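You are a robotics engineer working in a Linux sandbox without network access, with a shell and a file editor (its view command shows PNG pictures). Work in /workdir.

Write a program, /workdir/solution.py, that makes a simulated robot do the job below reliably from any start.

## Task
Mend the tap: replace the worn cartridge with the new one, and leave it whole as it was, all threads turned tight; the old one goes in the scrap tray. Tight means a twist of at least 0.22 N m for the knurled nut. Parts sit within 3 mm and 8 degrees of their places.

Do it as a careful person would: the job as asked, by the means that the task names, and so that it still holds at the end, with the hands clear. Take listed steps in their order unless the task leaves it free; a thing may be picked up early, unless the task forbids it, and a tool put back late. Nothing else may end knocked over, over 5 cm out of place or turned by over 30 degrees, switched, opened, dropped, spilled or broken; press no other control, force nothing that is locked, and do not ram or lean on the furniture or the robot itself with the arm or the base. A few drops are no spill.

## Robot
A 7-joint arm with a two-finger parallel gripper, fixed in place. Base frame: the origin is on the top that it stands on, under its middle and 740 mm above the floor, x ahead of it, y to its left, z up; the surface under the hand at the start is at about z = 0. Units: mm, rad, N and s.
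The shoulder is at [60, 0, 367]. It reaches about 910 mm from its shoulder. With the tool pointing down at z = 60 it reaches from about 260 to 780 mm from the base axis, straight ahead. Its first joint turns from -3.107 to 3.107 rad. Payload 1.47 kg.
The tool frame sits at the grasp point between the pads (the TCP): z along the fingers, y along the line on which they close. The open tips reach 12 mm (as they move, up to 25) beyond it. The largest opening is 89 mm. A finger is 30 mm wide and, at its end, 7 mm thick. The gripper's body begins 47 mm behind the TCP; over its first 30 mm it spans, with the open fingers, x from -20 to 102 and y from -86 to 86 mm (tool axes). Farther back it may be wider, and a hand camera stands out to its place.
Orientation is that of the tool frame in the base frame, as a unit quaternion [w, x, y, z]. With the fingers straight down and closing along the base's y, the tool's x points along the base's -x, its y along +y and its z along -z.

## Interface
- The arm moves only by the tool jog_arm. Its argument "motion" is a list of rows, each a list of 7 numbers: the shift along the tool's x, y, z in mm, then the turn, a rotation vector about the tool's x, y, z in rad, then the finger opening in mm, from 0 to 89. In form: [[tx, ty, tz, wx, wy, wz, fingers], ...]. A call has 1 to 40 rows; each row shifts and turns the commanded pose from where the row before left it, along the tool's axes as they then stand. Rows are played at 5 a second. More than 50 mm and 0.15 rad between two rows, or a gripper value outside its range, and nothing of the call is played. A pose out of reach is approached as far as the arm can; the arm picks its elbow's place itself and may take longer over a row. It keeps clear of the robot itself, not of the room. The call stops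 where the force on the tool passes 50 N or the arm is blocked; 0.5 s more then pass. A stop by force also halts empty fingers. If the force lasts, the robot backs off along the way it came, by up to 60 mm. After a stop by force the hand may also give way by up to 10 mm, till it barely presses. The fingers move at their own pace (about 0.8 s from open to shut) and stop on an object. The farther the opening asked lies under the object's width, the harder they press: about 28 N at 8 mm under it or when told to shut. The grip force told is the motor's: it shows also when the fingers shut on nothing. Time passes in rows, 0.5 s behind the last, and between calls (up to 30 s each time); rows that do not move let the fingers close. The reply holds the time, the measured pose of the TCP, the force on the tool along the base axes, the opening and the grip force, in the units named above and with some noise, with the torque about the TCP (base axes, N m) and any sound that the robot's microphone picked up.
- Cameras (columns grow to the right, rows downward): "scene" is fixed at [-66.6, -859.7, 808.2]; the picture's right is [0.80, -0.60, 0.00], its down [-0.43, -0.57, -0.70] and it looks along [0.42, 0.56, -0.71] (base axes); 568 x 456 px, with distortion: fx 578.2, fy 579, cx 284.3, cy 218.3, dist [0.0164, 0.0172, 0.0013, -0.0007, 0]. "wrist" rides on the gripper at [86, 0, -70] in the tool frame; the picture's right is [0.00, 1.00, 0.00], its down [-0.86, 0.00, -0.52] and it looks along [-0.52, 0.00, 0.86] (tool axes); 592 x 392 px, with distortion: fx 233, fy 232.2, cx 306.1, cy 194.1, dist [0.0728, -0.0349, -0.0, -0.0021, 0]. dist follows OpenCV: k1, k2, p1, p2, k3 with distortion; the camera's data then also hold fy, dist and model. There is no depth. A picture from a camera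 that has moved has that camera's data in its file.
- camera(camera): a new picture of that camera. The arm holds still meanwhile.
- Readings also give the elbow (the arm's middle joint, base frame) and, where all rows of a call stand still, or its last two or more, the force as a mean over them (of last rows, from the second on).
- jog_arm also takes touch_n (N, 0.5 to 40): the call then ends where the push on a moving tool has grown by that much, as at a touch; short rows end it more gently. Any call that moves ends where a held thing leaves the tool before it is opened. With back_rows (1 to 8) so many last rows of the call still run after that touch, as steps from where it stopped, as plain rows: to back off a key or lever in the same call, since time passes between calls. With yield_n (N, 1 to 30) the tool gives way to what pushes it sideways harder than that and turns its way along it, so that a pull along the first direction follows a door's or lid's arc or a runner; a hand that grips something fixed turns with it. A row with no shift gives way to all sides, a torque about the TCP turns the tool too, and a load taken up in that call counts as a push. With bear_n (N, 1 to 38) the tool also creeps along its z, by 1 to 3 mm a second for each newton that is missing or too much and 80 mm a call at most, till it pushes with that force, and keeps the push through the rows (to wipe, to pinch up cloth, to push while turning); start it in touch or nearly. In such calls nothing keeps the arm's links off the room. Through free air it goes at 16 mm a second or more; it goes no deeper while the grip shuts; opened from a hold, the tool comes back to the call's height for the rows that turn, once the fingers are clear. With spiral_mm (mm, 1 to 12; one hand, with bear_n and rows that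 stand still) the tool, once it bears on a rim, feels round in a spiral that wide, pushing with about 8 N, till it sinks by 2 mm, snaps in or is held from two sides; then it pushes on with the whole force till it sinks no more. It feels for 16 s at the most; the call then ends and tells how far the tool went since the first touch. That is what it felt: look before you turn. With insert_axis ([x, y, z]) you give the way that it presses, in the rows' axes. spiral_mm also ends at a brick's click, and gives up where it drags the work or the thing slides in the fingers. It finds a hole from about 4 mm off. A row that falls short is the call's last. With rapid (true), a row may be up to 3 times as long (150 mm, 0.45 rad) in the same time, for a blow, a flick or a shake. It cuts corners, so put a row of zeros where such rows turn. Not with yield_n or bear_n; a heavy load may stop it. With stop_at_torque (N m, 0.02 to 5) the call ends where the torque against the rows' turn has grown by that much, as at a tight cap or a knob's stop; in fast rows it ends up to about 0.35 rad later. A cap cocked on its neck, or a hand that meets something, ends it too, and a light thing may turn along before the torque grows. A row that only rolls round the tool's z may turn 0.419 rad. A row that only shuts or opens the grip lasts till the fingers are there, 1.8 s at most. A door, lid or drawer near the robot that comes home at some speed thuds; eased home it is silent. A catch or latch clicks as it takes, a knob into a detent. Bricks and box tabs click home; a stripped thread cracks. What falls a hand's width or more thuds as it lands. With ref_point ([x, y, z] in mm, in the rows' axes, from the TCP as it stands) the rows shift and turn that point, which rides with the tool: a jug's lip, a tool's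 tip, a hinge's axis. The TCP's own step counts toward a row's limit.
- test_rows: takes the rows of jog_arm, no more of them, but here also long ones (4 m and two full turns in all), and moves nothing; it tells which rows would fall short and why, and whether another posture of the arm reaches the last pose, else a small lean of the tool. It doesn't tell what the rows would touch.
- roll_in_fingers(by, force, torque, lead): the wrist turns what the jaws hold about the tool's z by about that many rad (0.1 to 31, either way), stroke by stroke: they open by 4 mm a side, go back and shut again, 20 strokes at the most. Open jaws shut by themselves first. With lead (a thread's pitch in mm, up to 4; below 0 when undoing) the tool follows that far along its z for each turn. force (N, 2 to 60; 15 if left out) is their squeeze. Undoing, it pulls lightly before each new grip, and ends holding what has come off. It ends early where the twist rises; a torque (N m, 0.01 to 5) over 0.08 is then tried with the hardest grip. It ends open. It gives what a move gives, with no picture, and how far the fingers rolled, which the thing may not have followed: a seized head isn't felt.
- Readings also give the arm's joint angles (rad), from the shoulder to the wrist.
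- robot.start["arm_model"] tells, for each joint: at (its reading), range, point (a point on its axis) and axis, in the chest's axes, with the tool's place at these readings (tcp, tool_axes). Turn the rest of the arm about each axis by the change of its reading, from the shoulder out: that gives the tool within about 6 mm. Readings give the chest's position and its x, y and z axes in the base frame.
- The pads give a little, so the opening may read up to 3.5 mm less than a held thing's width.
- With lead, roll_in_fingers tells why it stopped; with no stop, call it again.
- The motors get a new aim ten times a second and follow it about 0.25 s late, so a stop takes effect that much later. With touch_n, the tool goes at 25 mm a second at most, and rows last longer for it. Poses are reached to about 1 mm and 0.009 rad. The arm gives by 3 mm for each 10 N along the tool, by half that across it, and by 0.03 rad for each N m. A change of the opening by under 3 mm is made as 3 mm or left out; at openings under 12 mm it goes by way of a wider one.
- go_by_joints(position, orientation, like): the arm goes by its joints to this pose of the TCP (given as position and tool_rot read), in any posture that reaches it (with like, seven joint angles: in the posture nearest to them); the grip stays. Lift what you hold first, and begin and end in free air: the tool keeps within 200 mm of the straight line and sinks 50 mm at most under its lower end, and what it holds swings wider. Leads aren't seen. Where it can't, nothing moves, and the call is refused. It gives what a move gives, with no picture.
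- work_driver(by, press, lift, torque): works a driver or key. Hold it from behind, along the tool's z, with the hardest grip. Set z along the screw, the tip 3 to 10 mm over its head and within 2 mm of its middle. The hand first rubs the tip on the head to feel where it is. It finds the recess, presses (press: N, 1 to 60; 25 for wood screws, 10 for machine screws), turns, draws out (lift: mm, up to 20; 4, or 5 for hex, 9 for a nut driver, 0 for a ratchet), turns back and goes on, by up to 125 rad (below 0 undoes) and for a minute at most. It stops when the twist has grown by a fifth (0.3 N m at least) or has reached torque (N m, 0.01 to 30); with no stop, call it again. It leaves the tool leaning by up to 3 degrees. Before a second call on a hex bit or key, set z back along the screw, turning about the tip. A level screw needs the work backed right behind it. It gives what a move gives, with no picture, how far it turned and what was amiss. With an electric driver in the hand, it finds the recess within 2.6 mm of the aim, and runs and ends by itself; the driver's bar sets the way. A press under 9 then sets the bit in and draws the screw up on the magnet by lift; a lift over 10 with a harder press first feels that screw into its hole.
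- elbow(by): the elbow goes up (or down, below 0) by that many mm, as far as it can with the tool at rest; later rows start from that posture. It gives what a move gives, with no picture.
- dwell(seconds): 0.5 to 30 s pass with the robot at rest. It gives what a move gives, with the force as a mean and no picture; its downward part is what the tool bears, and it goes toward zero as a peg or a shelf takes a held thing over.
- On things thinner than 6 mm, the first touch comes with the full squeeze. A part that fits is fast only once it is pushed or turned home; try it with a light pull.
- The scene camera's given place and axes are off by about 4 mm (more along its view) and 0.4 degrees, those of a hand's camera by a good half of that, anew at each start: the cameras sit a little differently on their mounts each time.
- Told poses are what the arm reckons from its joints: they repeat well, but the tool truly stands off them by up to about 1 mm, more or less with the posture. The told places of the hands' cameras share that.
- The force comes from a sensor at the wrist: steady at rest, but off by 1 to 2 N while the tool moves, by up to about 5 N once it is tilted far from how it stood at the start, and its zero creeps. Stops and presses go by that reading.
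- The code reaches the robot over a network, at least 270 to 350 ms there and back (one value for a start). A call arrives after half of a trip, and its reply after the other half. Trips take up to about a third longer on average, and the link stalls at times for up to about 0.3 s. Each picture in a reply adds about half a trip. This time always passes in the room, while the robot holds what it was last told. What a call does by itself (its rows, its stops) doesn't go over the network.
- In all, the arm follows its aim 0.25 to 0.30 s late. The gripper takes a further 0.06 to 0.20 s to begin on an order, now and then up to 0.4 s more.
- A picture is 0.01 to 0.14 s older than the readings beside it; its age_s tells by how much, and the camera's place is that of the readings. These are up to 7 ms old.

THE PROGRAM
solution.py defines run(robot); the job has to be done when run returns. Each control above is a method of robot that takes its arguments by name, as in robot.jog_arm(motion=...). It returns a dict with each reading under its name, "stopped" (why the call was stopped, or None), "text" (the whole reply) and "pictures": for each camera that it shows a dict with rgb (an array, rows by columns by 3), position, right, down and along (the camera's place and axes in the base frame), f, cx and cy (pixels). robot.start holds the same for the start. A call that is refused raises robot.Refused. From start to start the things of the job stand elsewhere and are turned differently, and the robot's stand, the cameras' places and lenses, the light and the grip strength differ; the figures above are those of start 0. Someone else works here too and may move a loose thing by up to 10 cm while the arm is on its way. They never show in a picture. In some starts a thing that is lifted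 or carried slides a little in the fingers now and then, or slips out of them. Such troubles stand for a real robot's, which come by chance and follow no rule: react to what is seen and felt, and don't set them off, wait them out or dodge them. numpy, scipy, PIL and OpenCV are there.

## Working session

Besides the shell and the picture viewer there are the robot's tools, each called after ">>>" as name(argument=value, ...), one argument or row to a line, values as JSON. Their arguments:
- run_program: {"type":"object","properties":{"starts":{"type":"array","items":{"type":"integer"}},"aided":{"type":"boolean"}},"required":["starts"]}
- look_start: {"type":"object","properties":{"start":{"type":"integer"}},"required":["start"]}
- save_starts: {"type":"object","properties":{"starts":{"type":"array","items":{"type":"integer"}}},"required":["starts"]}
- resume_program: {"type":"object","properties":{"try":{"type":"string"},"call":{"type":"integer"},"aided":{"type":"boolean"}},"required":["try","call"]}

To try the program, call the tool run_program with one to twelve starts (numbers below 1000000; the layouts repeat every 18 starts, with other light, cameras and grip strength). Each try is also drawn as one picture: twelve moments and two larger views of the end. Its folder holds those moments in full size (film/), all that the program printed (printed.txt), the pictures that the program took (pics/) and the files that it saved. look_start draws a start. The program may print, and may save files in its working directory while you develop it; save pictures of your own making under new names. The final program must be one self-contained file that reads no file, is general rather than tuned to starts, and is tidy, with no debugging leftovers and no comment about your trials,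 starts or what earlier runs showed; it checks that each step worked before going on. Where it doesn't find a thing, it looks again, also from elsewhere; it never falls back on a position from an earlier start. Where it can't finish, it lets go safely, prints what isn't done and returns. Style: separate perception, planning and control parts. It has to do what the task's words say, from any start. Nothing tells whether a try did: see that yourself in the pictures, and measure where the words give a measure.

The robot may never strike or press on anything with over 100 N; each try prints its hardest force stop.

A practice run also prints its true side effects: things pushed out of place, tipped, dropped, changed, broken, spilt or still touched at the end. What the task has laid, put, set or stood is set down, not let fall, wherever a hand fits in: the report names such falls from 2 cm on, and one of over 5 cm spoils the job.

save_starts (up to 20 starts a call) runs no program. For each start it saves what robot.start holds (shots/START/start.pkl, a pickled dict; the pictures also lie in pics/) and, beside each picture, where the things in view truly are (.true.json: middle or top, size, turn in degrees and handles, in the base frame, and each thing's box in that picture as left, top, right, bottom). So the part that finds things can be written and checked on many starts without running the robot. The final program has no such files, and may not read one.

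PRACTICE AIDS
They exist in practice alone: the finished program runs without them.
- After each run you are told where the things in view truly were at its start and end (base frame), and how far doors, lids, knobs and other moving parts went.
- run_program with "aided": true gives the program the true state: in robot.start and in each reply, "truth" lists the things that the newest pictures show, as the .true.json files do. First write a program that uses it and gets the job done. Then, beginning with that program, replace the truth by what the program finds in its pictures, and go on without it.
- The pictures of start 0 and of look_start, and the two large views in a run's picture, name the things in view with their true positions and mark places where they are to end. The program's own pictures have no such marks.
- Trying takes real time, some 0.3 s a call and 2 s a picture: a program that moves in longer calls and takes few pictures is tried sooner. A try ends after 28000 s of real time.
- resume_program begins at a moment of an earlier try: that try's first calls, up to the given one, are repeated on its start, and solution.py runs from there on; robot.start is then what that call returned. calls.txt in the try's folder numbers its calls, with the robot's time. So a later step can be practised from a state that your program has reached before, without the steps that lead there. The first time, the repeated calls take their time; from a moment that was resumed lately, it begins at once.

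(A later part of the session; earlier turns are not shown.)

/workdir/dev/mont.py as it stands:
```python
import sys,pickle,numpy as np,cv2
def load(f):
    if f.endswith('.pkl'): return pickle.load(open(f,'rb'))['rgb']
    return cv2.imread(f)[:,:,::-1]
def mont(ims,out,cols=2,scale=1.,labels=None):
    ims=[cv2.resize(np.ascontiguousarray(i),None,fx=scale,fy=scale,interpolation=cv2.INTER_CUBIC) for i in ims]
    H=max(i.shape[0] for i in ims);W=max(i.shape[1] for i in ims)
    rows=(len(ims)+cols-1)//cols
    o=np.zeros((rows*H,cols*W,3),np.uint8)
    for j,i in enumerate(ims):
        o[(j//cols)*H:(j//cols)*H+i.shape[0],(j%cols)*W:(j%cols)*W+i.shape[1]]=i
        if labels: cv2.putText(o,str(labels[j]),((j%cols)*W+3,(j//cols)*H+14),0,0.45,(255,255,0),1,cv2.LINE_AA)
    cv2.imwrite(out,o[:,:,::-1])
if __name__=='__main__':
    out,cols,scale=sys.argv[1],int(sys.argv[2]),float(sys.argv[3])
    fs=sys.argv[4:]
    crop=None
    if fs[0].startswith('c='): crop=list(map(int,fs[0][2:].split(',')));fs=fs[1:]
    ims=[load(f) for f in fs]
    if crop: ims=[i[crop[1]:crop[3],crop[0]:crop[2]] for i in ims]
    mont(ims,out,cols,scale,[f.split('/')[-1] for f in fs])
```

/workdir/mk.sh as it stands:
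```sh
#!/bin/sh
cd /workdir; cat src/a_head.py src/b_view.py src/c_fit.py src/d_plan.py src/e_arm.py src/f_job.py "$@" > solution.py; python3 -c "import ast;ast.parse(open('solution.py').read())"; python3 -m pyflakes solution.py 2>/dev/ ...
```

```bash
cd /workdir; sed -n 1,300p src/f_job.py
```

```text
# ======================================================================================
# The job
# ======================================================================================

SURE, FAINT = 0.55, 0.35    # support from which a part counts as seen: anywhere, and where it is expected
CLEAR = 155.0               # a part whose foot is this high passes over the cartridge's stem
TRIES = 5


class Job:
    def __init__(self, robot):
        self.robot = robot
        self.arm = Arm(robot)
        self.plan = Planner()
        self.held = None            # pose of the held part in the hand
        self.gripped = None         # the same as a free fit told it when the part was gripped

    # ---------------------------------------------------------------- looking and going

    def look(self):
        view = self.arm.look()
        if self.plan.tap and view.hand.p[2] > 130:
            self.plan.space.carve(view, self.plan.tap)
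        return view

    def route(self, goal):
        if not self.arm.holding:
            return self.plan.route(self.arm.pose, self.arm.roll, goal, hand_points(self.arm.gap))
        *better, last = self.plan.carriages(self.arm.pose, self.arm.roll, goal, self.arm.holding, self.held)
        return next(filter(self.arm.reaches, better), last)

    def limber(self):
        """Brings the empty arm back into its usual posture."""
        if self.arm.elbow_aside:
            self.arm.raise_elbow()
        if self.arm.twisted or self.arm.elbow_aside:
            aloft = self.plan.lookout(polar(heading(self.arm.pose.p), 370, 0), 420)
            with suppress(Unreached):
                self.arm.follow(self.route(aloft))
            if self.arm.pose.p[2] > 300:
                self.arm.untwist(aloft)

    def travel(self, goal):
        if not self.arm.holding:
            self.limber()
        self.arm.follow(self.route(goal))

    def look_from(self, hand):
        """A view from that hand pose, or from as near to it as the arm gets."""
        with suppress(Unreached):
            self.travel(hand)
        return self.look()

    def above(self, hand):
        """The pose over a hand pose from which it is looked at and approached."""
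        if self.arm.holding:
            return drawn_in(hand.shifted(UP * CARRY_HEIGHT))
        return drawn_in(backed(hand, np.clip((150 - hand.p[2]) / np.cos(hand.pitch), 55, 130)))

    def choose(self, hands):
        """The first of the hand poses that the arm can get to."""
        if not self.arm.holding:
            self.limber()
        for hand in hands[:12]:
            if self.arm.reaches(self.route(self.above(hand)) + [hand]):
                return hand
        raise Trouble("the arm reaches no fitting pose")

    def descend(self, hand, part=None):
        """Lowers the hand with care; part is the loose one that it goes for."""
        if self.arm.feel(hand, touch=7):
            self.plan.hindered.append(hand)
            raise Missed(part, "was not reached") if part else Trouble("something is in the hand's way")

    def survey(self):
        """Finds the tap and the tray, sets the camera right and maps the room."""
        self.plan = Planner()
        scene = self.arm.look("scene")
        board = find_board(scene) or self.seek(find_board)
        side = np.sign(wrist_roll(board))
        views = []
        for x, y, z, yaw in ((20, 0, 345, 0), (60, 130, 345, 1.3), (90, -130, 345, 2.4), (0, 0, 250, 1.4), (0, 0, 195, 0)):
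            hand = Pose.of(*board.at([x, y * side, z]), board.yaw + side * yaw)
            views.append(self.look_from(drawn_in(hand, nearest=280.0 if z > 300 else 0.0)))
        dots, score = find_dots(views[-2:], board.p, 45, HANDLE.home + DOT_HEIGHT)
        flipped = abs(wrap(dots.yaw - board.yaw)) > np.pi / 2
        tap, mount, support = calibrate(views, Pose.of(*dots.p[:2], 0, board.yaw + np.pi * flipped), self.arm.mount)
        if score < 0.12 or support < SURE:
            raise Trouble("the tap was not made out")
        self.arm.mount, self.plan.tap = mount, tap
        self.plan.places = {part: self.plan.home(part) for part in (HANDLE, DOME, NUT, WORN)}
        self.plan.tray = find_tray(scene)
        for view in [scene] + views:
            self.plan.space.carve(view, tap)
        self.plan.space.explain(self.plan.blocks())
        self.spot(NEW, views, tap.p, 420)

    def seek(self, finder):
        """Looks over the whole table, with both cameras, for the board or the tray."""
        start = heading(self.arm.pose.p)
        for direction in sorted(np.arange(-1.6, 1.7, 0.8), key=lambda direction: abs(direction - start)):
            view = self.look_from(self.plan.lookout(polar(direction, 430, 0), 345, roll=2.4))
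            found = finder(view) or finder(self.arm.look("scene"))
            if found:
                return found
        raise Trouble("the tap or the tray was not found")

    def spot(self, part, views, centre, reach):
        """Notes where the views show a loose part; tells whether they do."""
        found = []
        for view in views:
            place, support = find_part(view, part, centre, reach, 0.0)
            if place is None or support < SURE or self.plan.ground(place.p):
                for ground in (TRAY_FLOOR, BOARD_TOP):
                    place, support = find_part(view, part, centre, reach, ground)
                    if place is not None and self.plan.ground(place.p) == ground and support >= SURE:
                        break
                else:
                    continue
            found.append((support / np.linalg.norm(view.camera.p - place.p), place))
        if found:
            self.plan.places[part] = max(found, key=lambda entry: entry[0])[1]
            self.plan.space.explain(part_blocks(part, self.plan.places[part]))
        return bool(found)

    def inspect(self, part, point):
        """Looks at a point from three sides; returns the likeliest pose of a part there and its support."""
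        views = [self.look_from(hand) for hand in self.plan.viewpoints(point, self.arm.roll)]
        place, support = find_body(views, part, point)
        if self.plan.on_tap(place):
            place = at_height(self.plan.tap, place.p[2])
        elif place.tilt < LEANING:
            place = Pose.of(*place.p[:2], self.plan.ground(place.p), place.yaw)
        return place, support

    def sightings(self, part, stations):
        """Looks down from some stations, and yields the points where a part seems to be."""
        for centre, height, roll in stations:
            view = self.look_from(self.plan.lookout(centre, height, roll))
            place, support = find_part(view, part, centre, height, 0.0)
            if support >= SURE:
                yield place.p
            yield from find_strays(view, part, centre, 1.3 * height, self.plan.in_sight)[:2]
            if FAINT <= support < SURE:
                yield place.p

    def leads(self, part, last):
        """Yields points where a part may be: round its last place, anywhere, on the board, on the tap."""
        tap = self.plan.tap
        if last is not None:
            yield from self.sightings(part, [(last, 200, roll) for roll in (0.0, 2.2, -2.2)])
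            yield last * [1, 1, 0]
        around = tap.at([[0, 0, 0], [150, 180, 0], [150, -180, 0], [-100, -200, 0], [-100, 200, 0], [330, 0, 0]])
        yield from self.sightings(part, [(centre, 290, roll) for roll in (0.0, 2.2) for centre in around])
        yield from (tap.at([0, y, 0]) for y in (-55, 55, -110, 110))
        yield tap.at(UP * (part.rest - 2))

    def search(self, part):
        """Finds a part, however it lies."""
        last = self.plan.places.pop(part, None)
        taken = [place.p for place in self.plan.places.values() if not self.plan.on_tap(place)]
        enough = FAINT if part in (NUT, NEW) else 0.5       # little else has the colours of these two
        best = (None, 0.8 * enough)
        self.arm.fingers(89)
        for point in self.leads(part, last and last.p):
            if all(np.linalg.norm(point - other) > 25 for other in taken):
                taken.append(point)
                best = max(best, self.inspect(part, point), key=lambda find: find[1])
                if best[1] >= enough:
                    break
        if best[0] is None:
            raise Trouble(f"the {part.name} was not found")
        self.plan.places[part] = best[0]
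        self.plan.space.explain(part_blocks(part, best[0]))

    def see_tray(self):
        """Finds the tray anew, rising till the camera shows it."""
        for _ in range(3):
            tray = find_tray(self.look(), self.plan.tray.p, 180, 2.0)
            if tray:
                return tray
            self.arm.rise(45)
        return self.seek(find_tray)

    def see_lug(self):
        """Looks straight down on the new cartridge to see which way its lug points; False if it is not there."""
        for roll in (0.0, 2.0, -2.0):
            hand = Pose.of(*self.plan.places[NEW].p[:2], 190, heading(self.plan.places[NEW].p) - roll)
            view = self.look_from(drawn_in(hand @ Pose.of(-self.arm.mount.p[0], 0, 0), nearest=240.0))
            if self.spot(NEW, [view], self.plan.places[NEW].p, 130):
                self.plan.places[NEW], score = find_lug([view], self.plan.places[NEW])
                if score > 0.25:
                    return True
        return False

    def note_grip(self, part, place):
        """Shuts the fingers on a part that stands at about place, and sees how it lies in them."""
        self.arm.grip(part, part.width)
        del self.plan.places[part]
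        view = self.look()
        centred = place.shifted(-view.hand.R[:, 1] * view.hand.local(place.at(UP * part.hold))[1])
        seen, support = fit_part(view, part, centred, STANDING)
        place = seen if support >= FAINT and not self.plan.on_tap(place) else centred
        self.held = view.hand.inverse() @ place
        self.gripped = view.hand.inverse() @ fit_part(view, part, place, IN_FINGERS)[0]
        return view

    def check_hold(self):
        """Sees whether the held part has slid in the fingers; returns its pose, and whether that was seen."""
        if self.gripped is None:
            return self.arm.pose @ self.held, False
        part, view = self.arm.holding, self.look()
        seen, support = find_slide(view, part, view.hand @ self.gripped)
        seen = view.hand.inverse() @ seen
        slide = seen @ self.gripped.inverse()
        sure = support >= FAINT and part is not WORN
        if sure and (np.linalg.norm(seen.p - self.gripped.p) > 1.5 or slide.tilt > 0.01):
            self.held, self.gripped = slide @ self.held, seen
        return view.hand @ self.held, sure

    # ---------------------------------------------------------------- taking and setting down

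    def take_loose(self, part):
        """Picks up a loose part. One that has fallen or is cramped is first stood on free table, unless it is scrap."""
        if part not in self.plan.places:
            self.search(part)
        for _ in range(TRIES + 1):
            if self.is_on_tap(part):
                raise Trouble(f"the {part.name} has fallen onto the tap")
            if self.plan.places[part].tilt > LEANING or self.plan.cramped(part):
                self.take_awkward(part)
                if part is WORN:
                    return
                self.park()
            elif (part is not NEW or self.see_lug()) and self.take_standing(part):
                return
            self.search(part)
        raise Trouble(f"the {part.name} does not stay standing in its place")

    def take_standing(self, part):
        """Picks up a part that stands on the table, looking on the way down; False if it is not seen there."""
        hand = self.choose(self.plan.grasps(part))
        self.arm.fingers(part.opening)
        self.travel(self.above(hand))
        for stage, lift in enumerate((part.height + 48 - part.hold, 0.0, None)):
            before = self.plan.places[part]
            place, support = fit_part(self.look(), part, before, STANDING)
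            if support >= FAINT and np.linalg.norm(place.p - before.p) < 8:
                self.plan.places[part] = place
                hand = grasp_pose(part, place, hand.yaw + wrap(place.yaw - before.yaw), hand.pitch)
            elif stage < 2:
                self.plan.hindered.append(hand)
                self.arm.move(self.above(hand))
                return False
            if lift is not None:
                self.descend(backed(hand, lift), part)
        self.arm.settle(hand, tolerance=0.7)
        self.note_grip(part, self.plan.places[part])
        self.arm.move(drawn_in(backed(self.arm.pose, 40)), step=8.0)
        return True

    def take_awkward(self, part):
        """Picks up a part as it lies, from whichever side there is room."""
        place = self.plan.places[part]
        hand = self.choose(self.plan.awkward_grasps(part))
        width = span(part, hand.inverse() @ place)
        self.arm.fingers(width + PLAY)
        self.travel(self.above(hand))
        self.descend(backed(hand, 45), part)
        self.arm.settle(backed(hand, 45), tolerance=1.0)
        self.descend(hand, part)
        self.arm.settle(hand, tolerance=1.0)
        self.arm.grip(part, width)
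        del self.plan.places[part]
        held = self.arm.pose.inverse() @ place
        self.held, self.gripped = held.shifted([0, -held.at(UP * part.height / 2)[1], 0]), None
        self.arm.rise(8, step=4.0)
        self.arm.move(drawn_in(backed(self.arm.pose, 45 + 70 * is_steep(hand))), step=8.0)
        self.arm.straighten()

    def reach_round(self, part, yaws):
        """Brings the open fingers down round a part on the tap."""
        hand = at_height(self.plan.tap_pose(part, yaws), self.plan.places[part].p[2] + part.hold)
        self.arm.fingers(part.opening)
        self.travel(self.above(hand))
        self.descend(hand)
        self.arm.settle(hand)

    def take_from_tap(self, part, yaws):
        self.reach_round(part, yaws)
        return self.note_grip(part, self.plan.places[part])

    def set_down(self, hand):
        """Lowers the held part until it bears, and lets go; False if it meets something too soon."""
        part = self.arm.holding
        self.arm.feel(hand.shifted(UP * 20), touch=5)
        for _ in range(4):
            height = self.arm.pose.p[2]
```

```bash
cd /workdir; sed -n 300,600p src/f_job.py; cat dev/hook.py dev/x4.py dev/x3.py dev/sum.sh dev/t20.py dev/ed.py
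```

```text
            height = self.arm.pose.p[2]
            if not self.arm.feel(hand.shifted(-UP * 10), touch=3.5, step=1.5) or height - self.arm.pose.p[2] < 1.5:
                break
        place, seen = self.check_hold()
        ground = self.plan.ground(place.at(UP * WAIST))
        if underside(part, place) - ground > (5 if seen else 22):
            self.arm.move(self.above(hand))
            return False
        self.plan.places[part] = place if place.tilt > LEANING else Pose.of(*place.at(UP * WAIST)[:2], ground, place.yaw)
        self.arm.release(self.arm.gap + (PLAY if part is WORN else 26))
        if is_steep(hand):
            self.arm.move(drawn_in(backed(self.arm.pose, 45)), step=6.0)
        self.arm.rise(max(part.height + 45 - self.arm.pose.p[2], 50))
        self.arm.straighten()
        return True

    def park(self):
        """Stands the held part on free table."""
        part = self.arm.holding
        for _ in range(TRIES):
            hand = self.choose(self.plan.parkings(part, self.held, self.arm.pose))
            spot = (hand @ self.held).at(UP * WAIST)
            self.travel(self.above(hand))
            view = self.look()
            self.plan.tray = find_tray(view, spot, 250, 3.0) or self.plan.tray
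            for other, place in list(self.plan.places.items()):
                if not self.plan.on_tap(place) and place.tilt < LEANING and np.linalg.norm(place.p - spot) < 200:
                    self.spot(other, [view], place.p, 120)
            if min(block.distance(spot) for block in self.plan.blocks()) < part.radius + 25:
                continue
            if self.set_down(hand):
                return
            self.plan.strangers.append(Block.rod(spot, spot + 20 * UP, 30.0))
        raise Trouble(f"no room was found for the {part.name}")

    def recover(self, trouble):
        """Gets the hand free and learns where the part that it had or wanted is now."""
        if self.arm.holding:
            self.lift_clear()
            return self.park()
        hand = self.arm.pose
        self.arm.fingers(max(self.arm.gap, trouble.part.opening) if isinstance(trouble, Missed) else self.arm.gap + 16)
        self.arm.move(self.above(hand))
        self.arm.rise(max(190 - self.arm.pose.p[2], 5))
        self.arm.straighten()
        if isinstance(trouble, Dropped):
            self.plan.places[trouble.part] = self.fallen_onto_tap(trouble.part, hand) or at_height(hand, 0)
            if self.is_on_tap(trouble.part):
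                return
        if isinstance(trouble, Missed):
            self.search(trouble.part)

    def fallen_onto_tap(self, part, hand):
        """The place of a part that has dropped from the hand onto the tap, or None."""
        off_axis = np.hypot(*(hand.p - self.plan.tap.p)[:2])
        if part is WORN:
            return self.plan.home(part) if off_axis < 10 else None
        if off_axis > 40:
            return None
        view = self.look()
        fits = [fit_part(view, part, self.plan.tap.shifted(UP * height), ASKEW, reaches=(8, 5, 2.5, 1.5))
                for height in (part.rest, part.entry, part.entry + 12)]
        place, support = max(fits, key=lambda fit: fit[1])
        return at_height(self.plan.tap, place.p[2]) if support >= SURE and self.plan.on_tap(place) else None

    def attempt(self, step, *parts):
        """Does a step, and does it again after each mishap."""
        trouble = None
        for _ in range(TRIES):
            try:
                if trouble:
                    self.recover(trouble)
                return step(*parts)
            except (Trouble, self.robot.Refused) as error:
                trouble = error
                print(f"Mishap: {trouble}.")
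        raise trouble

    # ---------------------------------------------------------------- the steps

    def is_on_tap(self, part):
        return part in self.plan.places and self.plan.on_tap(self.plan.places[part])

    def pull_off(self, part):
        """Pulls the handle or the dome off the tap and parks it."""
        if not self.is_on_tap(part):
            return
        fast = self.plan.places[part].p[2] == part.home
        view = self.take_from_tap(part, (0, np.pi) if part is HANDLE else (np.pi / 2, -np.pi / 2))
        if fast:
            self.plan.tap = at_height(Pose((view.hand @ self.held).p, self.plan.tap.R), 0)
        if fast and part is DOME:
            seen, support = fit_part(view, part, self.plan.home(part), STANDING)
            bias = view.hand.R.T @ (seen.p - self.plan.home(part).p)
            if support >= SURE and np.linalg.norm(bias) < 3:
                self.arm.mount = self.arm.mount.shifted(-bias)
                self.gripped = self.gripped.shifted(-bias)
        self.arm.rise(18, step=1.5)
        self.lift_clear()
        self.park()

    def lift_clear(self):
        self.arm.rise(max(CLEAR - (self.arm.pose @ self.held).p[2], 5), step=5.0)

    def unscrew(self):
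        """Turns the nut off the tap, unless it only lies there, and parks it."""
        if not self.is_on_tap(NUT):
            return
        self.reach_round(NUT, YAWS)
        if self.plan.places[NUT].p[2] < NUT.rest - 2.5 or not self.arm.comes_up(NUT):
            self.arm.opening = 0.0
            if not any("come off" in self.arm.screw(-2 * np.pi, force=30, torque=1.0) for _ in range(6)):
                raise Trouble("the nut does not come off")
        place, _ = fit_part(self.look(), NUT, at_height(self.plan.tap, self.arm.pose.p[2] - NUT.hold), ON_AXIS)
        self.note_grip(NUT, place)
        self.lift_clear()
        self.park()

    def scrap(self):
        """Takes the worn cartridge to the scrap tray."""
        if self.is_on_tap(WORN):
            self.take_from_tap(WORN, YAWS)
            self.arm.rise(45, step=3.0)
        else:
            self.take_loose(WORN)
        self.plan.tray = self.plan.tray or self.seek(find_tray)
        for _ in range(TRIES):
            hand = self.choose(self.plan.scrappings(self.held, self.arm.pose))
            self.travel(self.above(hand))
            self.plan.tray = self.see_tray()
            if self.plan.tray_holds(hand @ self.held, 6) and self.set_down(hand):
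                break
        else:
            raise Trouble("the worn cartridge could not be set down in the tray")
        self.search(WORN)
        if not self.plan.tray_holds(self.plan.places[WORN], -3):
            raise Trouble("the worn cartridge is not in the tray")

    def put_on(self, part):
        """Fetches a part and lowers it onto the tap; ends with the open fingers round it."""
        if self.is_on_tap(part):
            if self.plan.places[part].p[2] < part.rest + 1.8:
                return self.reach_round(part, (0, np.pi))
            self.take_from_tap(part, (0, np.pi))
            self.lift_clear()
            self.park()
        self.take_loose(part)
        if self.held.tilt > 0.15:
            self.park()
            self.take_loose(part)
        yaw = self.plan.tap_pose(part, YAWS).yaw + self.held.yaw if part in (NUT, DOME) else self.plan.tap.yaw

        def hand_for(height):
            return Pose.of(*self.plan.tap.p[:2], height, yaw) @ self.held.inverse()
        self.travel(hand_for(part.entry + 18 if part is NEW else CLEAR))
        self.check_hold()
        if self.held.tilt > 0.15:
            raise Trouble(f"the {part.name} has tilted in the fingers")
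        self.arm.settle(at_height(hand_for(0), self.arm.pose.p[2]), tolerance=1.0)
        self.descend(hand_for(part.entry + 7))
        self.check_hold()
        self.arm.settle(hand_for(part.entry + 7))
        askew = wrap(self.sink(part).yaw - yaw)
        if part is NEW:         # its lug has play in the slot, and the handle will point as it does
            self.arm.swivel(self.plan.tap.p, 0.3)
            self.arm.swivel(self.plan.tap.p, -self.arm.swivel(self.plan.tap.p, -0.4) / 2)
        elif part is HANDLE and abs(askew) > 0.02:
            self.arm.swivel(self.plan.tap.p, -askew)
        self.plan.places[part] = self.plan.tap.shifted(UP * part.rest)
        self.arm.release(part.opening)

    def sink(self, part):
        """Lowers the held part until it rests on the tap, easing it in where it catches."""
        turns = [0.06, -0.12, 0.18, -0.24, 0.3, -0.36] if part in (HANDLE, NEW) else []
        rounds = 2
        while True:
            way = (self.arm.pose @ self.held).p[2] - part.rest + 4
            self.arm.feel(self.arm.pose.shifted(-UP * way), touch=9, step=1.0, yield_n=1.5)
            place, _ = self.check_hold()
            above = place.p[2] - part.rest
            if above < 1.8:
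                return place
            if turns and (part is HANDLE or above < 10):
                self.arm.wiggle(turns.pop(0) * (1 if part is HANDLE else 1.6))
            elif rounds:
                rounds -= 1
                self.arm.feel_round()
            else:
                raise Trouble(f"the {part.name} does not go onto the tap")

    def height_on_tap(self, part):
        """How far above its home the picture shows a part on the tap."""
        place, support = fit_part(self.look(), part, at_height(self.plan.places[part], part.home), ON_AXIS,
                                  reaches=(8, 5, 2.5, 1.5))
        if support < FAINT * (0.5 if part is NUT else 1):      # the cartridge hides half of the nut
            raise Trouble(f"the {part.name} is not seen on the tap")
        self.plan.places[part] = place
        return place.p[2] - part.home

    def fit_cartridge(self):
        self.put_on(NEW)
        self.arm.rise(50)

    def fit_nut(self):
        self.put_on(NUT)
        self.arm.settle(Pose.of(*self.plan.tap.at(UP * (NUT.rest + NUT.hold)), self.arm.pose.yaw))
        for _ in range(8):
            stop = self.arm.screw(2 * np.pi, force=20, torque=NUT_TORQUE)
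            if stop:
                break
        self.arm.fingers(NUT.opening)
        if self.height_on_tap(NUT) > 1.2 or "rose to the torque" not in stop:
            self.unscrew()
            raise Trouble("the nut did not turn down tight")
        self.arm.rise(50)

    def press_on(self, part):
        """Puts the dome or the handle on and presses it home with the fingertips."""
        self.put_on(part)
        self.arm.rise(part.height + 38 - part.hold)
        self.arm.fingers(14 if part is HANDLE else 28)
        over = Pose.of(*self.plan.tap.at(UP * (part.rest + part.height + 32)), self.arm.pose.yaw)
        self.arm.heard("snap")
        for force in (24, 30, 36):
            self.arm.move(over)
            self.arm.settle(over, tolerance=0.7)
            self.arm.feel(over.shifted(-UP * 14), touch=3, step=1.5)
            self.arm.press(force)
            self.arm.rise(12)
            snapped = self.arm.heard("snap")
            if snapped:
                break
        self.arm.fingers(part.opening)
        if self.height_on_tap(part) > (2.5 if snapped else 0.9):
            raise Trouble(f"the {part.name} did not snap home")
        if abs(wrap(self.plan.places[part].yaw - self.plan.tap.yaw)) > 0.14:
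            self.pull_off(part)
            raise Trouble(f"the {part.name} sat askew")

    def let_go(self):
        """Sets down whatever is still held, and lifts the hand clear."""
        with suppress(Trouble, self.robot.Refused):
            if self.arm.holding:
                self.lift_clear()
                self.park()
        with suppress(Trouble, self.robot.Refused):
            if self.arm.holding:
                self.arm.feel(at_height(self.arm.pose, 20), touch=4)
        with suppress(Trouble, self.robot.Refused):
            self.arm.release(self.arm.gap + 26)
            self.arm.rise(max(240 - self.arm.pose.p[2], 10))

    def run(self):
        steps = {"finding the tap": (self.survey,),
                 "pulling off the handle": (self.pull_off, HANDLE),
                 "pulling off the dome cover": (self.pull_off, DOME),
                 "undoing the nut": (self.unscrew,),
                 "scrapping the worn cartridge": (self.scrap,),
                 "fitting the new cartridge": (self.fit_cartridge,),
                 "tightening the nut": (self.fit_nut,),
                 "pressing on the dome cover": (self.press_on, DOME),
                 "pressing on the handle": (self.press_on, HANDLE)}
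        undone = list(steps)
        for name, (step, *parts) in steps.items():
            try:
                self.attempt(step, *parts)
                undone.remove(name)
            except (Trouble, self.robot.Refused) as error:
                print(f"Gave up {name}: {error}.")
                self.let_go()
                if step != self.scrap or self.is_on_tap(WORN):
                    break
        self.let_go()
        print(f"Not done: {'; '.join(undone)}." if undone else "The tap is mended.")


def run(robot):
    Job(robot).run()


import builtins as _b, pickle as _pk, sys as _sys, time as _time, traceback as _tb
np.set_printoptions(precision=1, suppress=True, linewidth=200)
_log = open('log.txt', 'w')
def _p(*a): _b.print(*a, file=_log, flush=True)
def print(*a): _p('PRINT', *a); _b.print(*a)
_S = dict(n=0, truth={}, t=0, depth=0, calls=0, job=None)
_NAMES = {'handle': 'tap handle'}
def _true(part):
    t = _S['truth'].get(_NAMES.get(part.name, part.name))
    if not t: return None
    c = np.array(t['centre'], float); y = np.radians(t['yaw'] - 90); f = np.array([np.cos(y), np.sin(y), 0])
    c -= f * (27.5 if part is HANDLE else 1.5 if part in CARTRIDGES else 0); c[2] -= part.height / 2
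    return Pose.of(*c, y), t['tilt']
def _err(part, pose):
    t = _true(part)
    if t is None or pose is None: return ''
    return 'err %s %.0fdeg tilt %s' % (_S['job'].arm.pose.R.T @ (pose.p - t[0].p), np.degrees(wrap(pose.yaw - t[0].yaw)), t[1])
_note0 = Arm._note
def _note(self, reply):
    _S['t'] = reply['t']; _S['last'] = reply
    if reply['stopped']: _p('  ' * _S['depth'] + '| stop:', reply['stopped'].replace('the force on the tool changed by as much as was asked','TOUCH').split(';')[0][:70], np.array(reply['position']), np.array(reply['contact_force']), reply['finger_gap'])
    for k in reply:
        if k.startswith('out of') and reply[k] != 'row 1': _p('  ' * _S['depth'] + '| SHORT', reply[k], np.array(reply['position']))
    if reply.get('heard') : _p('  ' * _S['depth'] + '| heard:', reply['heard'])
    return _note0(self, reply)
Arm._note = _note
_look0 = Arm.look
def _look(self, camera='wrist'):
    f = _sys._getframe(1)
    while f.f_code.co_name in ('look', '<listcomp>', '_w', 'look_from'): f = f.f_back
    rep = self.robot.camera(camera=camera); rb = self.robot; self.robot = type('R', (), dict(camera=lambda s, camera: rep))(); v = _look0(self, camera); self.robot = rb; _S['n'] += 1
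    _S['truth'] = {t['name']: t for t in rep.get('truth') or []}
    d = dict(rep['pictures'][camera]); d['rgb'] = cv2.imencode('.png', np.asarray(d['rgb']))[1]
    j = _S['job']
    d.update(hand=(self.pose.p, self.pose.R), camera=(v.camera.p, v.camera.R), truth=rep.get('truth'), gap=self.gap, holding=self.holding and self.holding.name,
             tap=j.plan.tap and (j.plan.tap.p, j.plan.tap.R), places={k.name: (q.p, q.R) for k, q in j.plan.places.items()}, held=j.held and (j.held.p, j.held.R))
    _pk.dump(d, open('%03d_%s.pkl' % (_S['n'], f.f_code.co_name), 'wb'))
    return v
Arm.look = _look
_fit0 = fit_part
def fit_part(view, part, pose, spread, **k):
    r = _fit0(view, part, pose, spread, **k)
    if _sys._getframe(1).f_code.co_name != '<listcomp>' and not _sys._getframe(1).f_code.co_name.startswith('find_'):
        _p('  ' * _S['depth'] + '| #%d fit' % _S['n'], part.name, 'sup %.2f' % r[1], 'moved', r[0].p - pose.p, 'tilt %.1f' % np.degrees(r[0].tilt), _err(part, r[0]))
    return r
_find0 = find_part
def find_part(view, part, *a):
    r = _find0(view, part, *a); _p('  ' * _S['depth'] + '| #%d find' % _S['n'], part.name, a[1:], 'sup %.2f' % r[1], r[0] and r[0].p, _err(part, r[0])); return r
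_slide0 = find_slide
def find_slide(view, part, pose):
    r = _slide0(view, part, pose); _p('  ' * _S['depth'] + '| #%d slide' % _S['n'], part.name, 'sup %.2f' % r[1], 'moved', view.hand.R.T @ (r[0].p - pose.p), 'tilt %.1f' % np.degrees(r[0].tilt), _err(part, r[0])); return r
_car0 = Planner.carriages
def _car(self, *a):
    r = _car0(self, *a)
    if _sys._getframe(2).f_code.co_name == 'travel': _p('  ' * _S['depth'] + '| way', ' '.join('%d,%d,%d' % tuple(self.tap.local((q @ a[-1]).p)) for q in r[0]))
    return r
Planner.carriages = _car
_body0 = find_body
def find_body(views, part, point):
    r = _body0(views, part, point); t = _S['truth'].get(_NAMES.get(part.name, part.name))
    _p('  ' * _S['depth'] + '| #%d body' % (_S['n'] - 2), part.name, point, 'sup %.2f tilt %.0f' % (r[1], np.degrees(r[0].tilt)), 'TRUE', t and (t['tilt'], r[0].at(UP * part.height / 2) - t['centre'])); return r
_str0 = find_strays
def find_strays(*a):
    r = _str0(*a); t = _S['truth'].get(_NAMES.get(a[1].name, a[1].name)); _p('  ' * _S['depth'] + '| #%d strays' % _S['n'], r[:4, :2].round().tolist(), 'TRUE', t and t['centre']); return r
_lug0 = find_lug
def find_lug(*a):
    r = _lug0(*a); _p('  ' * _S['depth'] + '| #%d lug %.2f' % (_S['n'], r[1]), _err(NEW, r[0])); return r
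def _show(x):
    if isinstance(x, Pose): return '%s y%.0f p%.0f r%.1f' % (x.p, np.degrees(x.yaw), np.degrees(x.pitch), wrist_roll(x))
    return x.name if isinstance(x, Part) else repr(x)[:30] if isinstance(x, (bool, float, str, int)) else ''
def _wrap(cls, name):
    fn = getattr(cls, name)
    def _w(self, *a, **k):
        if cls is Job: _S['job'] = self
        _p('  ' * _S['depth'] + '%s t=%.0f' % (name, _S['t']), *map(_show, a)); _S['depth'] += 1
        try:
            r = fn(self, *a, **k)
            if _show(r): _p('  ' * _S['depth'] + '->', _show(r))
            if name == 'note_grip': _p('  ' * _S['depth'] + 'held', _show(self.held), 'gap', self.arm.gap)
            if name == 'travel' and abs(self.arm.roll - wrist_roll(self.arm.pose)) > 0.5: _p('  ' * _S['depth'] + 'ROLL', self.arm.roll, _S['last']['elbow'])
            return r
        except Exception as e:
            _p('  ' * _S['depth'] + 'RAISED', type(e).__name__, e); raise
        finally: _S['depth'] -= 1
    setattr(cls, name, _w)
for _n, _f in list(vars(Job).items()):
    if callable(_f) and _n not in ('__init__', 'look', 'route', 'above', 'descend', 'is_on_tap', 'attempt', 'limber', 'look_from', 'leads', 'sightings'): _wrap(Job, _n)
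for _n in ('wiggle', 'feel_round', 'press', 'untwist', 'swivel', 'raise_elbow'): _wrap(Arm, _n)
_run0 = run
def run(robot):
    try: _run0(robot)
    except Exception: _p(_tb.format_exc()); _b.print('EXC', _tb.format_exc()[-250:])
    _b.print('t', _S['t'], 'looks', _S['n'], 'cpu %.0f' % _time.process_time())

# tips the part over again and again, and stands it up
def run(robot):
    job = Job(robot); arm = job.arm
    job.attempt(job.survey)
    part = PART
    for p in (HANDLE, DOME):
        job.attempt(job.pull_off, p)
        if p is part: break
    else: job.attempt(job.unscrew)
    rng = np.random.default_rng(int(job.plan.tap.p[0] * 1000) % 9999)
    for mode in MODES:
        try:
            job.attempt(job.take_loose, part)
            _b.print('held upright at t=%.0f' % _S['t'])
            if mode is None: job.park(); break
            spot = job.plan.parkings(part, job.held, arm.pose)[0]
            yaw = heading(spot.p) + (np.pi / 2 if mode[0] == 'roll' else 0)
            job.travel(Pose.of(*spot.p[:2], 120, yaw))
            n = int(abs(mode[1]) / 0.1)
            turn = [0.1 * np.sign(mode[1]), 0, 0] if mode[0] == 'roll' else [0, 0.1, 0]
            arm._play([[0, 0, 0, *turn, arm.opening]] * n + arm._still())
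            d = arm.pose.R.T @ (UP * (mode[2] - 120)) * FLIP
            arm._play([[*(d / 5), 0, 0, 0, arm.opening]] * 5 + arm._still())
            arm.release(89)
            arm._play([[0, 0, -25, 0, 0, 0, arm.opening]] * 3 + arm._still())
            d = arm.pose.R.T @ (UP * 70) * FLIP
            arm._play([[*(d / 3), 0, 0, 0, arm.opening]] * 3 + arm._still())
            arm._play([[0, 0, 0, *(-np.array(turn)), arm.opening]] * n + arm._still())
            _p('FORCED DROP', mode)
            job.recover(Dropped(part))
            _b.print(mode, 'found with tilt %.0f' % np.degrees(job.plan.places[part].tilt), end='; ')
        except Dropped as e: job.recover(e)
        except Exception as e:
            _p(_tb.format_exc()); _b.print('EXC', repr(e)); break
    _b.print('t', _S['t'], 'looks', _S['n'])

# forced drops: the part is laid over (steep pitch) or let go in the middle of chosen carries
_F = dict(k=0)
_follow0 = Arm.follow
def _follow(self, poses):
    if self.holding and len(poses) > 4 and _sys._getframe(1).f_code.co_name == 'travel':
        key = (self.holding.name.split()[0], _F.setdefault(self.holding.name, 0)); _F[self.holding.name] += 1
        if key in DROPS:
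            rng = np.random.default_rng(int(abs(self.pose.p[0] * 1000)) % 100000)
            lift, tilt = DROPS[key]
            n = int(rng.integers(2, len(poses) - 1)); part = self.holding
            _follow0(self, poses[:n]); self.rise(lift + 1)
            if tilt:
                tilt = -abs(tilt) if np.cos(self.pose.yaw - heading(self.pose.p)) > 0 else abs(tilt)
                self.move(drawn_in(Pose.of(*self.pose.p, self.pose.yaw, tilt)))
            _p('FORCED DROP', part.name, self.pose.p)
            self.holding = None
            self.fingers(part.opening)
            raise Dropped(part)
    return _follow0(self, poses)
Arm.follow = _follow
#!/bin/sh
# short story of the recoveries in a run: the last body fit of each search, grasps, parks, mishaps
python3 - "$@" <<'PY'
import sys,re
L=open(f'/workdir/runs/{sys.argv[1]}/log.txt').read().split('\n'); body=[]; out=[]
for i,l in enumerate(L):
    s=l.strip()
    if ' body ' in s: body.append(s); continue
    key=s.startswith(('take_awk','take_stand','set_down','PRINT','FORCED','untwist','raise_el','| SHORT')) or 'passed its limit' in s
    if key:
        if body:
            b=max(body,key=lambda b: float(re.search(r'sup (\S+)',b)[1])); out.append('  [%d looks] '%len(body)+b[2:].replace('array','')[:130]); body=[]
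        if s.startswith('take_awk'): s+=' '+next((x.strip() for x in L[i+1:i+6] if '->' in x),'')
        out.append(s[:120])
a,b=(map(int,sys.argv[2:4]) if len(sys.argv)>2 else (0,999)); print('\n'.join(out[a:b]))
PY
exec(open('dev/lib.py').read())
NAME={v:k for k,v in PARTS.items()}
ims=[]
for a in sys.argv[1:]:
    run,n=a.split(':'); n=int(n)
    ln=[l for l in open(f'runs/{run}/log.txt') if f'#{n} body' in l][0]
    m=re.search(r'body (.*?) \[(.*?)\]',ln); part=[p for p in NAME if p.name==m[1]][0]; point=np.array(m[2].split(),float)
    vs=[pic(run,k) for k in range(n,n+3)]
    t=[v.truth[NAME[part]] for v in vs if NAME[part] in v.truth]; t=t[0] if t else dict(centre=[0,0,0],tilt=-1,yaw=0)
    t0=time.time(); c=np.array(t['centre'],float)
    q,s=find_body(vs,part,point)
    print(a,'sup %.2f'%s,'tilt %.0f/%d'%(np.degrees(q.tilt),t['tilt']),'err',(q.at([27.5*(part is HANDLE),0,part.height/2])-c).round(1),'under %.1f'%underside(part,q),'%.1fs'%(time.time()-t0),
      [round(float(Edges(v,q,[body_outline(part,q.local(v.camera.p))],2).support(q)),2) for v in vs])
    for v in vs: ims.append(show(v,q,[body_outline(part,q.local(v.camera.p))],70,3,centre=c if t['tilt']>=0 and np.linalg.norm(c-point)<80 else point))
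mont(ims,'/tmp/m.png',3 if len(ims)<10 else 6,1 if len(ims)<10 else 0.6)
def sub(f,a,b,n=1):
    f='/workdir/src/'+{'A':'a_head','B':'b_view','C':'c_fit','D':'d_plan','E':'e_arm','F':'f_job'}.get(f,f)+'.py'
    s=open(f).read(); assert s.count(a)>=1,(f,a); open(f,'w').write(s.replace(a,b) if n==0 else s.replace(a,b,n))
def cut(f,a,b,new):
    """replace from the text a up to (not including) the text b"""
    f='/workdir/src/'+{'A':'a_head','B':'b_view','C':'c_fit','D':'d_plan','E':'e_arm','F':'f_job'}.get(f,f)+'.py'
    s=open(f).read(); i=s.index(a); j=s.index(b,i+1) if b else len(s); open(f,'w').write(s[:i]+new+s[j:])
```

```bash
cd /workdir; cp -r src /tmp/src_042; cat dev/lib.py | head -60; ./mk.sh dev/hook.py
```

```text
import pickle,json,time,sys,glob,re
sys.path.insert(0,'dev')
from mont import mont
exec(''.join(open(f).read() for f in sorted(glob.glob('src/[a-d]_*.py'))))
np.set_printoptions(precision=2,suppress=True,linewidth=200)
def L(f): return pickle.load(open(f,'rb'))
NOM=Pose(np.array([85.6,0.2,70.6]),Rotation.from_rotvec(np.radians([109.7,-109.7,-30.57])).as_matrix())
def V(f,mount=None):
    d=L(f)
    if d['rgb'].ndim<3: d['rgb']=cv2.imdecode(d['rgb'],1)
    hand=Pose(*d['hand']) if 'hand' in d else Pose(d['tcp'],d['R']*[1,-1,-1])
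    cam=hand@mount if mount is not None else Pose(*d['camera']) if 'camera' in d else told_camera(d) if d['f']>400 else hand@NOM
    v=View(d,cam,hand); v.truth={t['name']:t for t in d.get('truth') or []}; v.d=d; v.f=f
    return v
def show(view,pose,outlines,size=70,scale=4,edges=None,centre=None):
    c=view.project(pose.at(np.mean(np.concatenate([o.points for o in outlines]),0)) if centre is None else centre).round().astype(int)
    M=np.array([[scale,0,-(c[0]-size)*scale],[0,scale,-(c[1]-size)*scale]],float)
    im=cv2.warpAffine(view.rgb.astype(np.uint8),M,(2*size*scale,2*size*scale),flags=cv2.INTER_CUBIC)
    for o in outlines:
        for p in view.project(pose.at(o.points)): cv2.circle(im,tuple(np.round((M@[*p,1])*16).astype(int)),16,(255,0,255),-1,cv2.LINE_AA,4)
    if edges is not None:
        for p,w in zip(edges.pixels,edges.weights):
            if w>0: cv2.circle(im,tuple(np.round((M@[*p,1])*16).astype(int)),14,(0,255,255),-1,cv2.LINE_AA,4)
    return im
PARTS={'tap handle':HANDLE,'dome cover':DOME,'knurled nut':NUT,'worn cartridge':WORN,'new cartridge':NEW}
def true(v,part):
    t=v.truth.get([k for k in PARTS if PARTS[k] is part][0])
    if not t: return None
    c=np.array(t['centre'],float); y=np.radians(t['yaw']-90); f=np.array([np.cos(y),np.sin(y),0])
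    c-=f*(27.5 if part is HANDLE else 1.5 if part in CARTRIDGES else 0); c[2]-=part.height/2
    return Pose.of(*c,y)
def pic(run,n): return V(glob.glob('runs/%s/%03d_*.pkl'%(run,n))[0])
```

>>> run_program(
  starts=[207,225,227,228,229,230,231,232,233,234,235,236],
  aided=true,
)

```text
start 207: the program ran to its end; ended at 749 s after 249 calls; force stops 0; side effects: none; picture: runs/043_start207/film.png
truly, at the start (base frame, mm): new cartridge middle [377.0, -91.0, 33.0], turned -75.0 degrees; dome cover middle [301.0, -18.0, 104.0], turned -135.0 degrees; tap handle middle [281.0, 2.0, 138.0], turned -135.0 degrees; scrap top [382.0, 246.0, 4.0], turned -147.0 degrees; tap leaflet middle [636.0, 108.0, 133.0], turned -130.0 degrees
truly, at the end (base frame, mm): dome cover middle [301.0, -18.0, 104.0], turned 180.0 degrees; tap handle middle [281.0, 2.0, 138.0], turned -136.0 degrees; worn cartridge middle [385.0, 236.0, 37.0], turned -131.0 degrees; scrap top [382.0, 246.0, 4.0], turned -147.0 degrees; scrap tray middle [382.0, 246.0, 13.0], turned -147.0 degrees; tap leaflet middle [636.0, 108.0, 133.0], turned -130.0 degrees
truly, parts that move: tool box lid turns from 0 (shut) to 105 (open) degrees: -0 at the start, -0 to -0 on the way, -0 at the end
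The tap is mended.
t 749.3 looks 58 cpu 67

start 225: the program ran to its end; ended at 830 s after 296 calls; force stops 0; side effects: none; picture: runs/043_start225/film.png
truly, at the start (base frame, mm): new cartridge middle [377.0, -91.0, 33.0], turned -75.0 degrees; dome cover middle [301.0, -18.0, 104.0], turned -135.0 degrees; tap handle middle [281.0, 2.0, 138.0], turned -135.0 degrees; scrap top [382.0, 246.0, 4.0], turned -147.0 degrees
truly, at the end (base frame, mm): dome cover middle [301.0, -18.0, 104.0], turned -179.0 degrees; tap handle middle [281.0, 2.0, 138.0], turned -136.0 degrees; worn cartridge middle [379.0, 251.0, 37.0], turned -137.0 degrees; scrap top [382.0, 246.0, 4.0], turned -147.0 degrees; scrap tray middle [382.0, 246.0, 13.0], turned -147.0 degrees; tap leaflet middle [636.0, 108.0, 133.0], turned -130.0 degrees
truly, parts that move: tool box lid turns from 0 (shut) to 105 (open) degrees: -0 at the start, -0 to -0 on the way, -0 at the end
Mishap: the knurled nut slipped out of the fingers.
The tap is mended.
t 830.0 looks 68 cpu 80

start 227: the program ran to its end; ended at 789 s after 284 calls; force stops 0; side effects: none; picture: runs/043_start227/film.png
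truly, at the start (base frame, mm): new cartridge middle [578.0, -9.0, 33.0], turned 134.0 degrees; dome cover middle [583.0, 195.0, 104.0], turned -135.0 degrees; tap handle middle [564.0, 214.0, 138.0], turned -135.0 degrees; scrap top [632.0, 419.0, 4.0], turned -146.0 degrees
truly, at the end (base frame, mm): dome cover middle [583.0, 195.0, 104.0], turned -136.0 degrees; tap handle middle [564.0, 214.0, 138.0], turned -136.0 degrees; worn cartridge middle [615.0, 397.0, 37.0], turned -116.0 degrees; scrap top [632.0, 419.0, 4.0], turned -146.0 degrees; scrap tray middle [632.0, 419.0, 13.0], turned -146.0 degrees; tap leaflet middle [983.0, 259.0, 133.0], turned -144.0 degrees
truly, parts that move: tool box lid turns from 0 (shut) to 105 (open) degrees: -0 at the start, -0 to -0 on the way, -0 at the end
Mishap: the handle slipped out of the fingers.
Mishap: the dome cover slipped out of the fingers.
The tap is mended.
t 788.7 looks 66 cpu 79

start 228: the program ran to its end; ended at 1347 s after 472 calls; force stops 0; side effects: none; picture: runs/043_start228/film.png
truly, at the start (base frame, mm): new cartridge middle [153.0, -348.0, 33.0], turned 54.0 degrees; dome cover middle [200.0, -225.0, 104.0], turned -180.0 degrees; tap handle middle [200.0, -198.0, 138.0], turned -180.0 degrees; scrap top [511.0, -171.0, 4.0], turned 147.0 degrees; tap leaflet middle [437.0, -421.0, 133.0], turned -169.0 degrees
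truly, at the end (base frame, mm): dome cover middle [200.0, -225.0, 104.0], turned 120.0 degrees; tap handle middle [199.0, -198.0, 138.0], turned -179.0 degrees; worn cartridge middle [515.0, -176.0, 37.0], turned -6.0 degrees; scrap top [511.0, -171.0, 4.0], turned 147.0 degrees; tap leaflet middle [437.0, -421.0, 133.0], turned -169.0 degrees; scrap tray middle [511.0, -171.0, 13.0], turned 147.0 degrees
truly, parts that move: tool box lid turns from 0 (shut) to 105 (open) degrees: -0 at the start, -0 to -0 on the way, -0 at the end
Mishap: the knurled nut slipped out of the fingers.
Mishap: the new cartridge slipped out of the fingers.
Mishap: the knurled nut slipped out of the fingers.
Mishap: the knurled nut slipped out of the fingers.
Mishap: the handle is not seen on the tap.
The tap is mended.
t 1346.8 looks 110 cpu 144

start 229: the program ran to its end; ended at 1180 s after 388 calls; force stops 0; side effects: none; picture: runs/043_start229/film.png
truly, at the start (base frame, mm): new cartridge middle [350.0, 50.0, 33.0], turned 148.0 degrees; dome cover middle [407.0, -53.0, 104.0], turned -135.0 degrees; tap handle middle [387.0, -34.0, 138.0], turned -135.0 degrees; scrap top [557.0, 192.0, 4.0], turned -121.0 degrees; scrap tray middle [557.0, 192.0, 13.0], turned -121.0 degrees
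truly, at the end (base frame, mm): dome cover middle [407.0, -53.0, 104.0], turned 170.0 degrees; tap handle middle [388.0, -33.0, 138.0], turned -136.0 degrees; worn cartridge middle [537.0, 186.0, 37.0], turned -132.0 degrees; scrap top [557.0, 192.0, 4.0], turned -121.0 degrees; tap leaflet middle [672.0, -69.0, 133.0], turned -120.0 degrees; scrap tray middle [557.0, 192.0, 13.0], turned -121.0 degrees
Mishap: the handle slipped out of the fingers.
Mishap: the knurled nut slipped out of the fingers.
The tap is mended.
t 1180.0 looks 98 cpu 168

start 230: the program ran to its end; ended at 716 s after 242 calls; force stops 1, the hardest at 50 N; side effects: none; picture: runs/043_start230/film.png
truly, at the start (base frame, mm): new cartridge middle [278.0, -158.0, 33.0], turned 60.0 degrees; dome cover middle [442.0, -18.0, 104.0], turned -135.0 degrees; tap handle middle [423.0, 2.0, 138.0], turned -135.0 degrees; scrap top [680.0, 165.0, 4.0], turned -119.0 degrees; scrap tray middle [680.0, 165.0, 13.0], turned -119.0 degrees; tap leaflet middle [794.0, -3.0, 133.0], turned -131.0 degrees
truly, at the end (base frame, mm): dome cover middle [442.0, -18.0, 104.0], turned -164.0 degrees; tap handle middle [422.0, 1.0, 138.0], turned -134.0 degrees; worn cartridge middle [684.0, 206.0, 37.0], turned -13.0 degrees; scrap top [680.0, 165.0, 4.0], turned -119.0 degrees; tap leaflet middle [794.0, -3.0, 133.0], turned -131.0 degrees; scrap tray middle [680.0, 165.0, 13.0], turned -119.0 degrees
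truly, parts that move: tool box lid turns from 0 (shut) to 105 (open) degrees: -0 at the start, -0 to -0 on the way, -0 at the end
The tap is mended.
t 716.3 looks 56 cpu 64

start 231: the program ran to its end; ended at 950 s after 361 calls; force stops 0; side effects: none; picture: runs/043_start231/film.png
truly, at the start (base frame, mm): new cartridge middle [177.0, 298.0, 33.0], turned 72.0 degrees; dome cover middle [325.0, 500.0, 104.0], turned -90.0 degrees; tap handle middle [298.0, 500.0, 138.0], turned -90.0 degrees; scrap top [219.0, 761.0, 4.0], turned -90.0 degrees
truly, at the end (base frame, mm): dome cover middle [325.0, 500.0, 104.0], turned -136.0 degrees; tap handle middle [298.0, 500.0, 138.0], turned -91.0 degrees; worn cartridge middle [112.0, 609.0, 15.0], turned -120.0 degrees; scrap top [219.0, 761.0, 4.0], turned -90.0 degrees; scrap tray middle [219.0, 761.0, 13.0], turned -90.0 degrees; tap leaflet middle [528.0, 814.0, 133.0], turned -74.0 degrees
Mishap: the worn cartridge slipped out of the fingers.
Mishap: the arm reaches no fitting pose.
Mishap: the arm reaches no fitting pose.
Mishap: the arm reaches no fitting pose.
Mishap: the arm reaches no fitting pose.
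Gave up scrapping the worn cartridge: the arm reaches no fitting pose.
Not done: scrapping the worn cartridge.
t 950.3 looks 70 cpu 95

start 232: the program ran to its end; ended at 790 s after 278 calls; force stops 0; side effects: none; picture: runs/043_start232/film.png
truly, at the start (base frame, mm): new cartridge middle [210.0, -112.0, 33.0], turned -170.0 degrees; dome cover middle [442.0, -18.0, 104.0], turned -135.0 degrees; tap handle middle [423.0, 2.0, 138.0], turned -135.0 degrees; scrap top [657.0, 234.0, 4.0], turned -133.0 degrees; tap leaflet middle [728.0, -12.0, 133.0], turned -124.0 degrees
truly, at the end (base frame, mm): dome cover middle [442.0, -18.0, 104.0], turned -161.0 degrees; tap handle middle [423.0, 2.0, 138.0], turned -135.0 degrees; worn cartridge middle [640.0, 236.0, 37.0], turned -135.0 degrees; scrap top [657.0, 234.0, 4.0], turned -133.0 degrees; tap leaflet middle [728.0, -12.0, 133.0], turned -124.0 degrees; scrap tray middle [657.0, 234.0, 13.0], turned -133.0 degrees
truly, parts that move: tool box lid turns from 0 (shut) to 105 (open) degrees: -0 at the start, -0 to -0 on the way, -0 at the end
Mishap: it found no way there; nothing moved.
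The tap is mended.
t 789.8 looks 63 cpu 73

start 233: the program ran to its end; ended at 756 s after 267 calls; force stops 0; side effects: none; picture: runs/043_start233/film.png
truly, at the start (base frame, mm): new cartridge middle [267.0, -130.0, 33.0], turned -71.0 degrees; dome cover middle [407.0, 88.0, 104.0], turned -135.0 degrees; tap handle middle [387.0, 108.0, 138.0], turned -135.0 degrees; scrap top [534.0, 368.0, 4.0], turned -140.0 degrees; scrap tray middle [534.0, 368.0, 13.0], turned -140.0 degrees
truly, at the end (base frame, mm): dome cover middle [407.0, 88.0, 104.0], turned -165.0 degrees; tap handle middle [387.0, 108.0, 138.0], turned -134.0 degrees; worn cartridge middle [524.0, 371.0, 37.0], turned -108.0 degrees; scrap top [534.0, 368.0, 4.0], turned -140.0 degrees; tap leaflet middle [742.0, 127.0, 133.0], turned -133.0 degrees; scrap tray middle [534.0, 368.0, 13.0], turned -140.0 degrees
truly, parts that move: tool box lid turns from 0 (shut) to 105 (open) degrees: -0 at the start, -0 to -0 on the way, -0 at the end
Mishap: the knurled nut slipped out of the fingers.
The tap is mended.
t 755.8 looks 60 cpu 65

start 234: the program ran to its end; ended at 835 s after 286 calls; force stops 0; side effects: none; picture: runs/043_start234/film.png
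truly, at the start (base frame, mm): new cartridge middle [476.0, -621.0, 33.0], turned 119.0 degrees; dome cover middle [325.0, -500.0, 104.0], turned -90.0 degrees; tap handle middle [298.0, -500.0, 138.0], turned -90.0 degrees; scrap top [282.0, -183.0, 4.0], turned -122.0 degrees; tap leaflet middle [532.0, -188.0, 133.0], turned -88.0 degrees; scrap tray middle [282.0, -183.0, 13.0], turned -122.0 degrees
truly, at the end (base frame, mm): dome cover middle [325.0, -500.0, 104.0], turned -45.0 degrees; tap handle middle [298.0, -500.0, 138.0], turned -90.0 degrees; worn cartridge middle [279.0, -191.0, 37.0], turned -94.0 degrees; scrap top [282.0, -183.0, 4.0], turned -122.0 degrees; scrap tray middle [282.0, -183.0, 13.0], turned -122.0 degrees; tap leaflet middle [532.0, -188.0, 133.0], turned -88.0 degrees
truly, parts that move: tool box lid turns from 0 (shut) to 105 (open) degrees: -0 at the start, -0 to -0 on the way, -0 at the end
The tap is mended.
t 834.4 looks 70 cpu 75

start 235: the program ran to its end; ended at 840 s after 296 calls; force stops 0; side effects: none; picture: runs/043_start235/film.png
truly, at the start (base frame, mm): new cartridge middle [47.0, -221.0, 33.0], turned -10.0 degrees; dome cover middle [200.0, -325.0, 104.0], turned 180.0 degrees; tap handle middle [200.0, -298.0, 138.0], turned 180.0 degrees; scrap top [375.0, -216.0, 4.0], turned 146.0 degrees; tap leaflet middle [293.0, -514.0, 133.0], turned -177.0 degrees; tool box lid middle [-250.0, -599.0, 167.0], turned to -0.0 degrees (shut 0.0, open 105.0)
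truly, at the end (base frame, mm): dome cover middle [200.0, -325.0, 104.0], turned -33.0 degrees; tap handle middle [200.0, -298.0, 138.0], turned 180.0 degrees; worn cartridge middle [380.0, -231.0, 21.0], turned -157.0 degrees; scrap top [375.0, -217.0, 4.0], turned 145.0 degrees; tap leaflet middle [293.0, -514.0, 133.0], turned -177.0 degrees; scrap tray middle [375.0, -217.0, 13.0], turned 145.0 degrees
truly, parts that move: tool box lid turns from 0 (shut) to 105 (open) degrees: -0 at the start, -0 to -0 on the way, -0 at the end
Mishap: the worn cartridge slipped out of the fingers.
The tap is mended.
t 839.9 looks 64 cpu 78

start 236: the program ran to its end; ended at 923 s after 308 calls; force stops 0; side effects: none; picture: runs/043_start236/film.png
truly, at the start (base frame, mm): new cartridge middle [366.0, 421.0, 33.0], turned -74.0 degrees; dome cover middle [442.0, 265.0, 104.0], turned -135.0 degrees; tap handle middle [423.0, 285.0, 138.0], turned -135.0 degrees; scrap top [560.0, 487.0, 4.0], turned -163.0 degrees; tool box lid middle [318.0, -247.0, 167.0], turned to -0.0 degrees (shut 0.0, open 105.0); tap leaflet middle [649.0, 236.0, 133.0], turned -131.0 degrees; tool box middle [318.0, -247.0, 62.0], turned -135.0 degrees
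truly, at the end (base frame, mm): dome cover middle [442.0, 265.0, 104.0], turned -64.0 degrees; tap handle middle [423.0, 285.0, 138.0], turned -136.0 degrees; worn cartridge middle [554.0, 476.0, 37.0], turned -136.0 degrees; scrap top [560.0, 487.0, 4.0], turned -163.0 degrees; tap leaflet middle [649.0, 236.0, 133.0], turned -131.0 degrees; scrap tray middle [560.0, 487.0, 13.0], turned -163.0 degrees
truly, parts that move: tool box lid turns from 0 (shut) to 105 (open) degrees: -0 at the start, -0 to -0 on the way, -0 at the end
Mishap: the handle slipped out of the fingers.
The tap is mended.
t 922.5 looks 82 cpu 105
```

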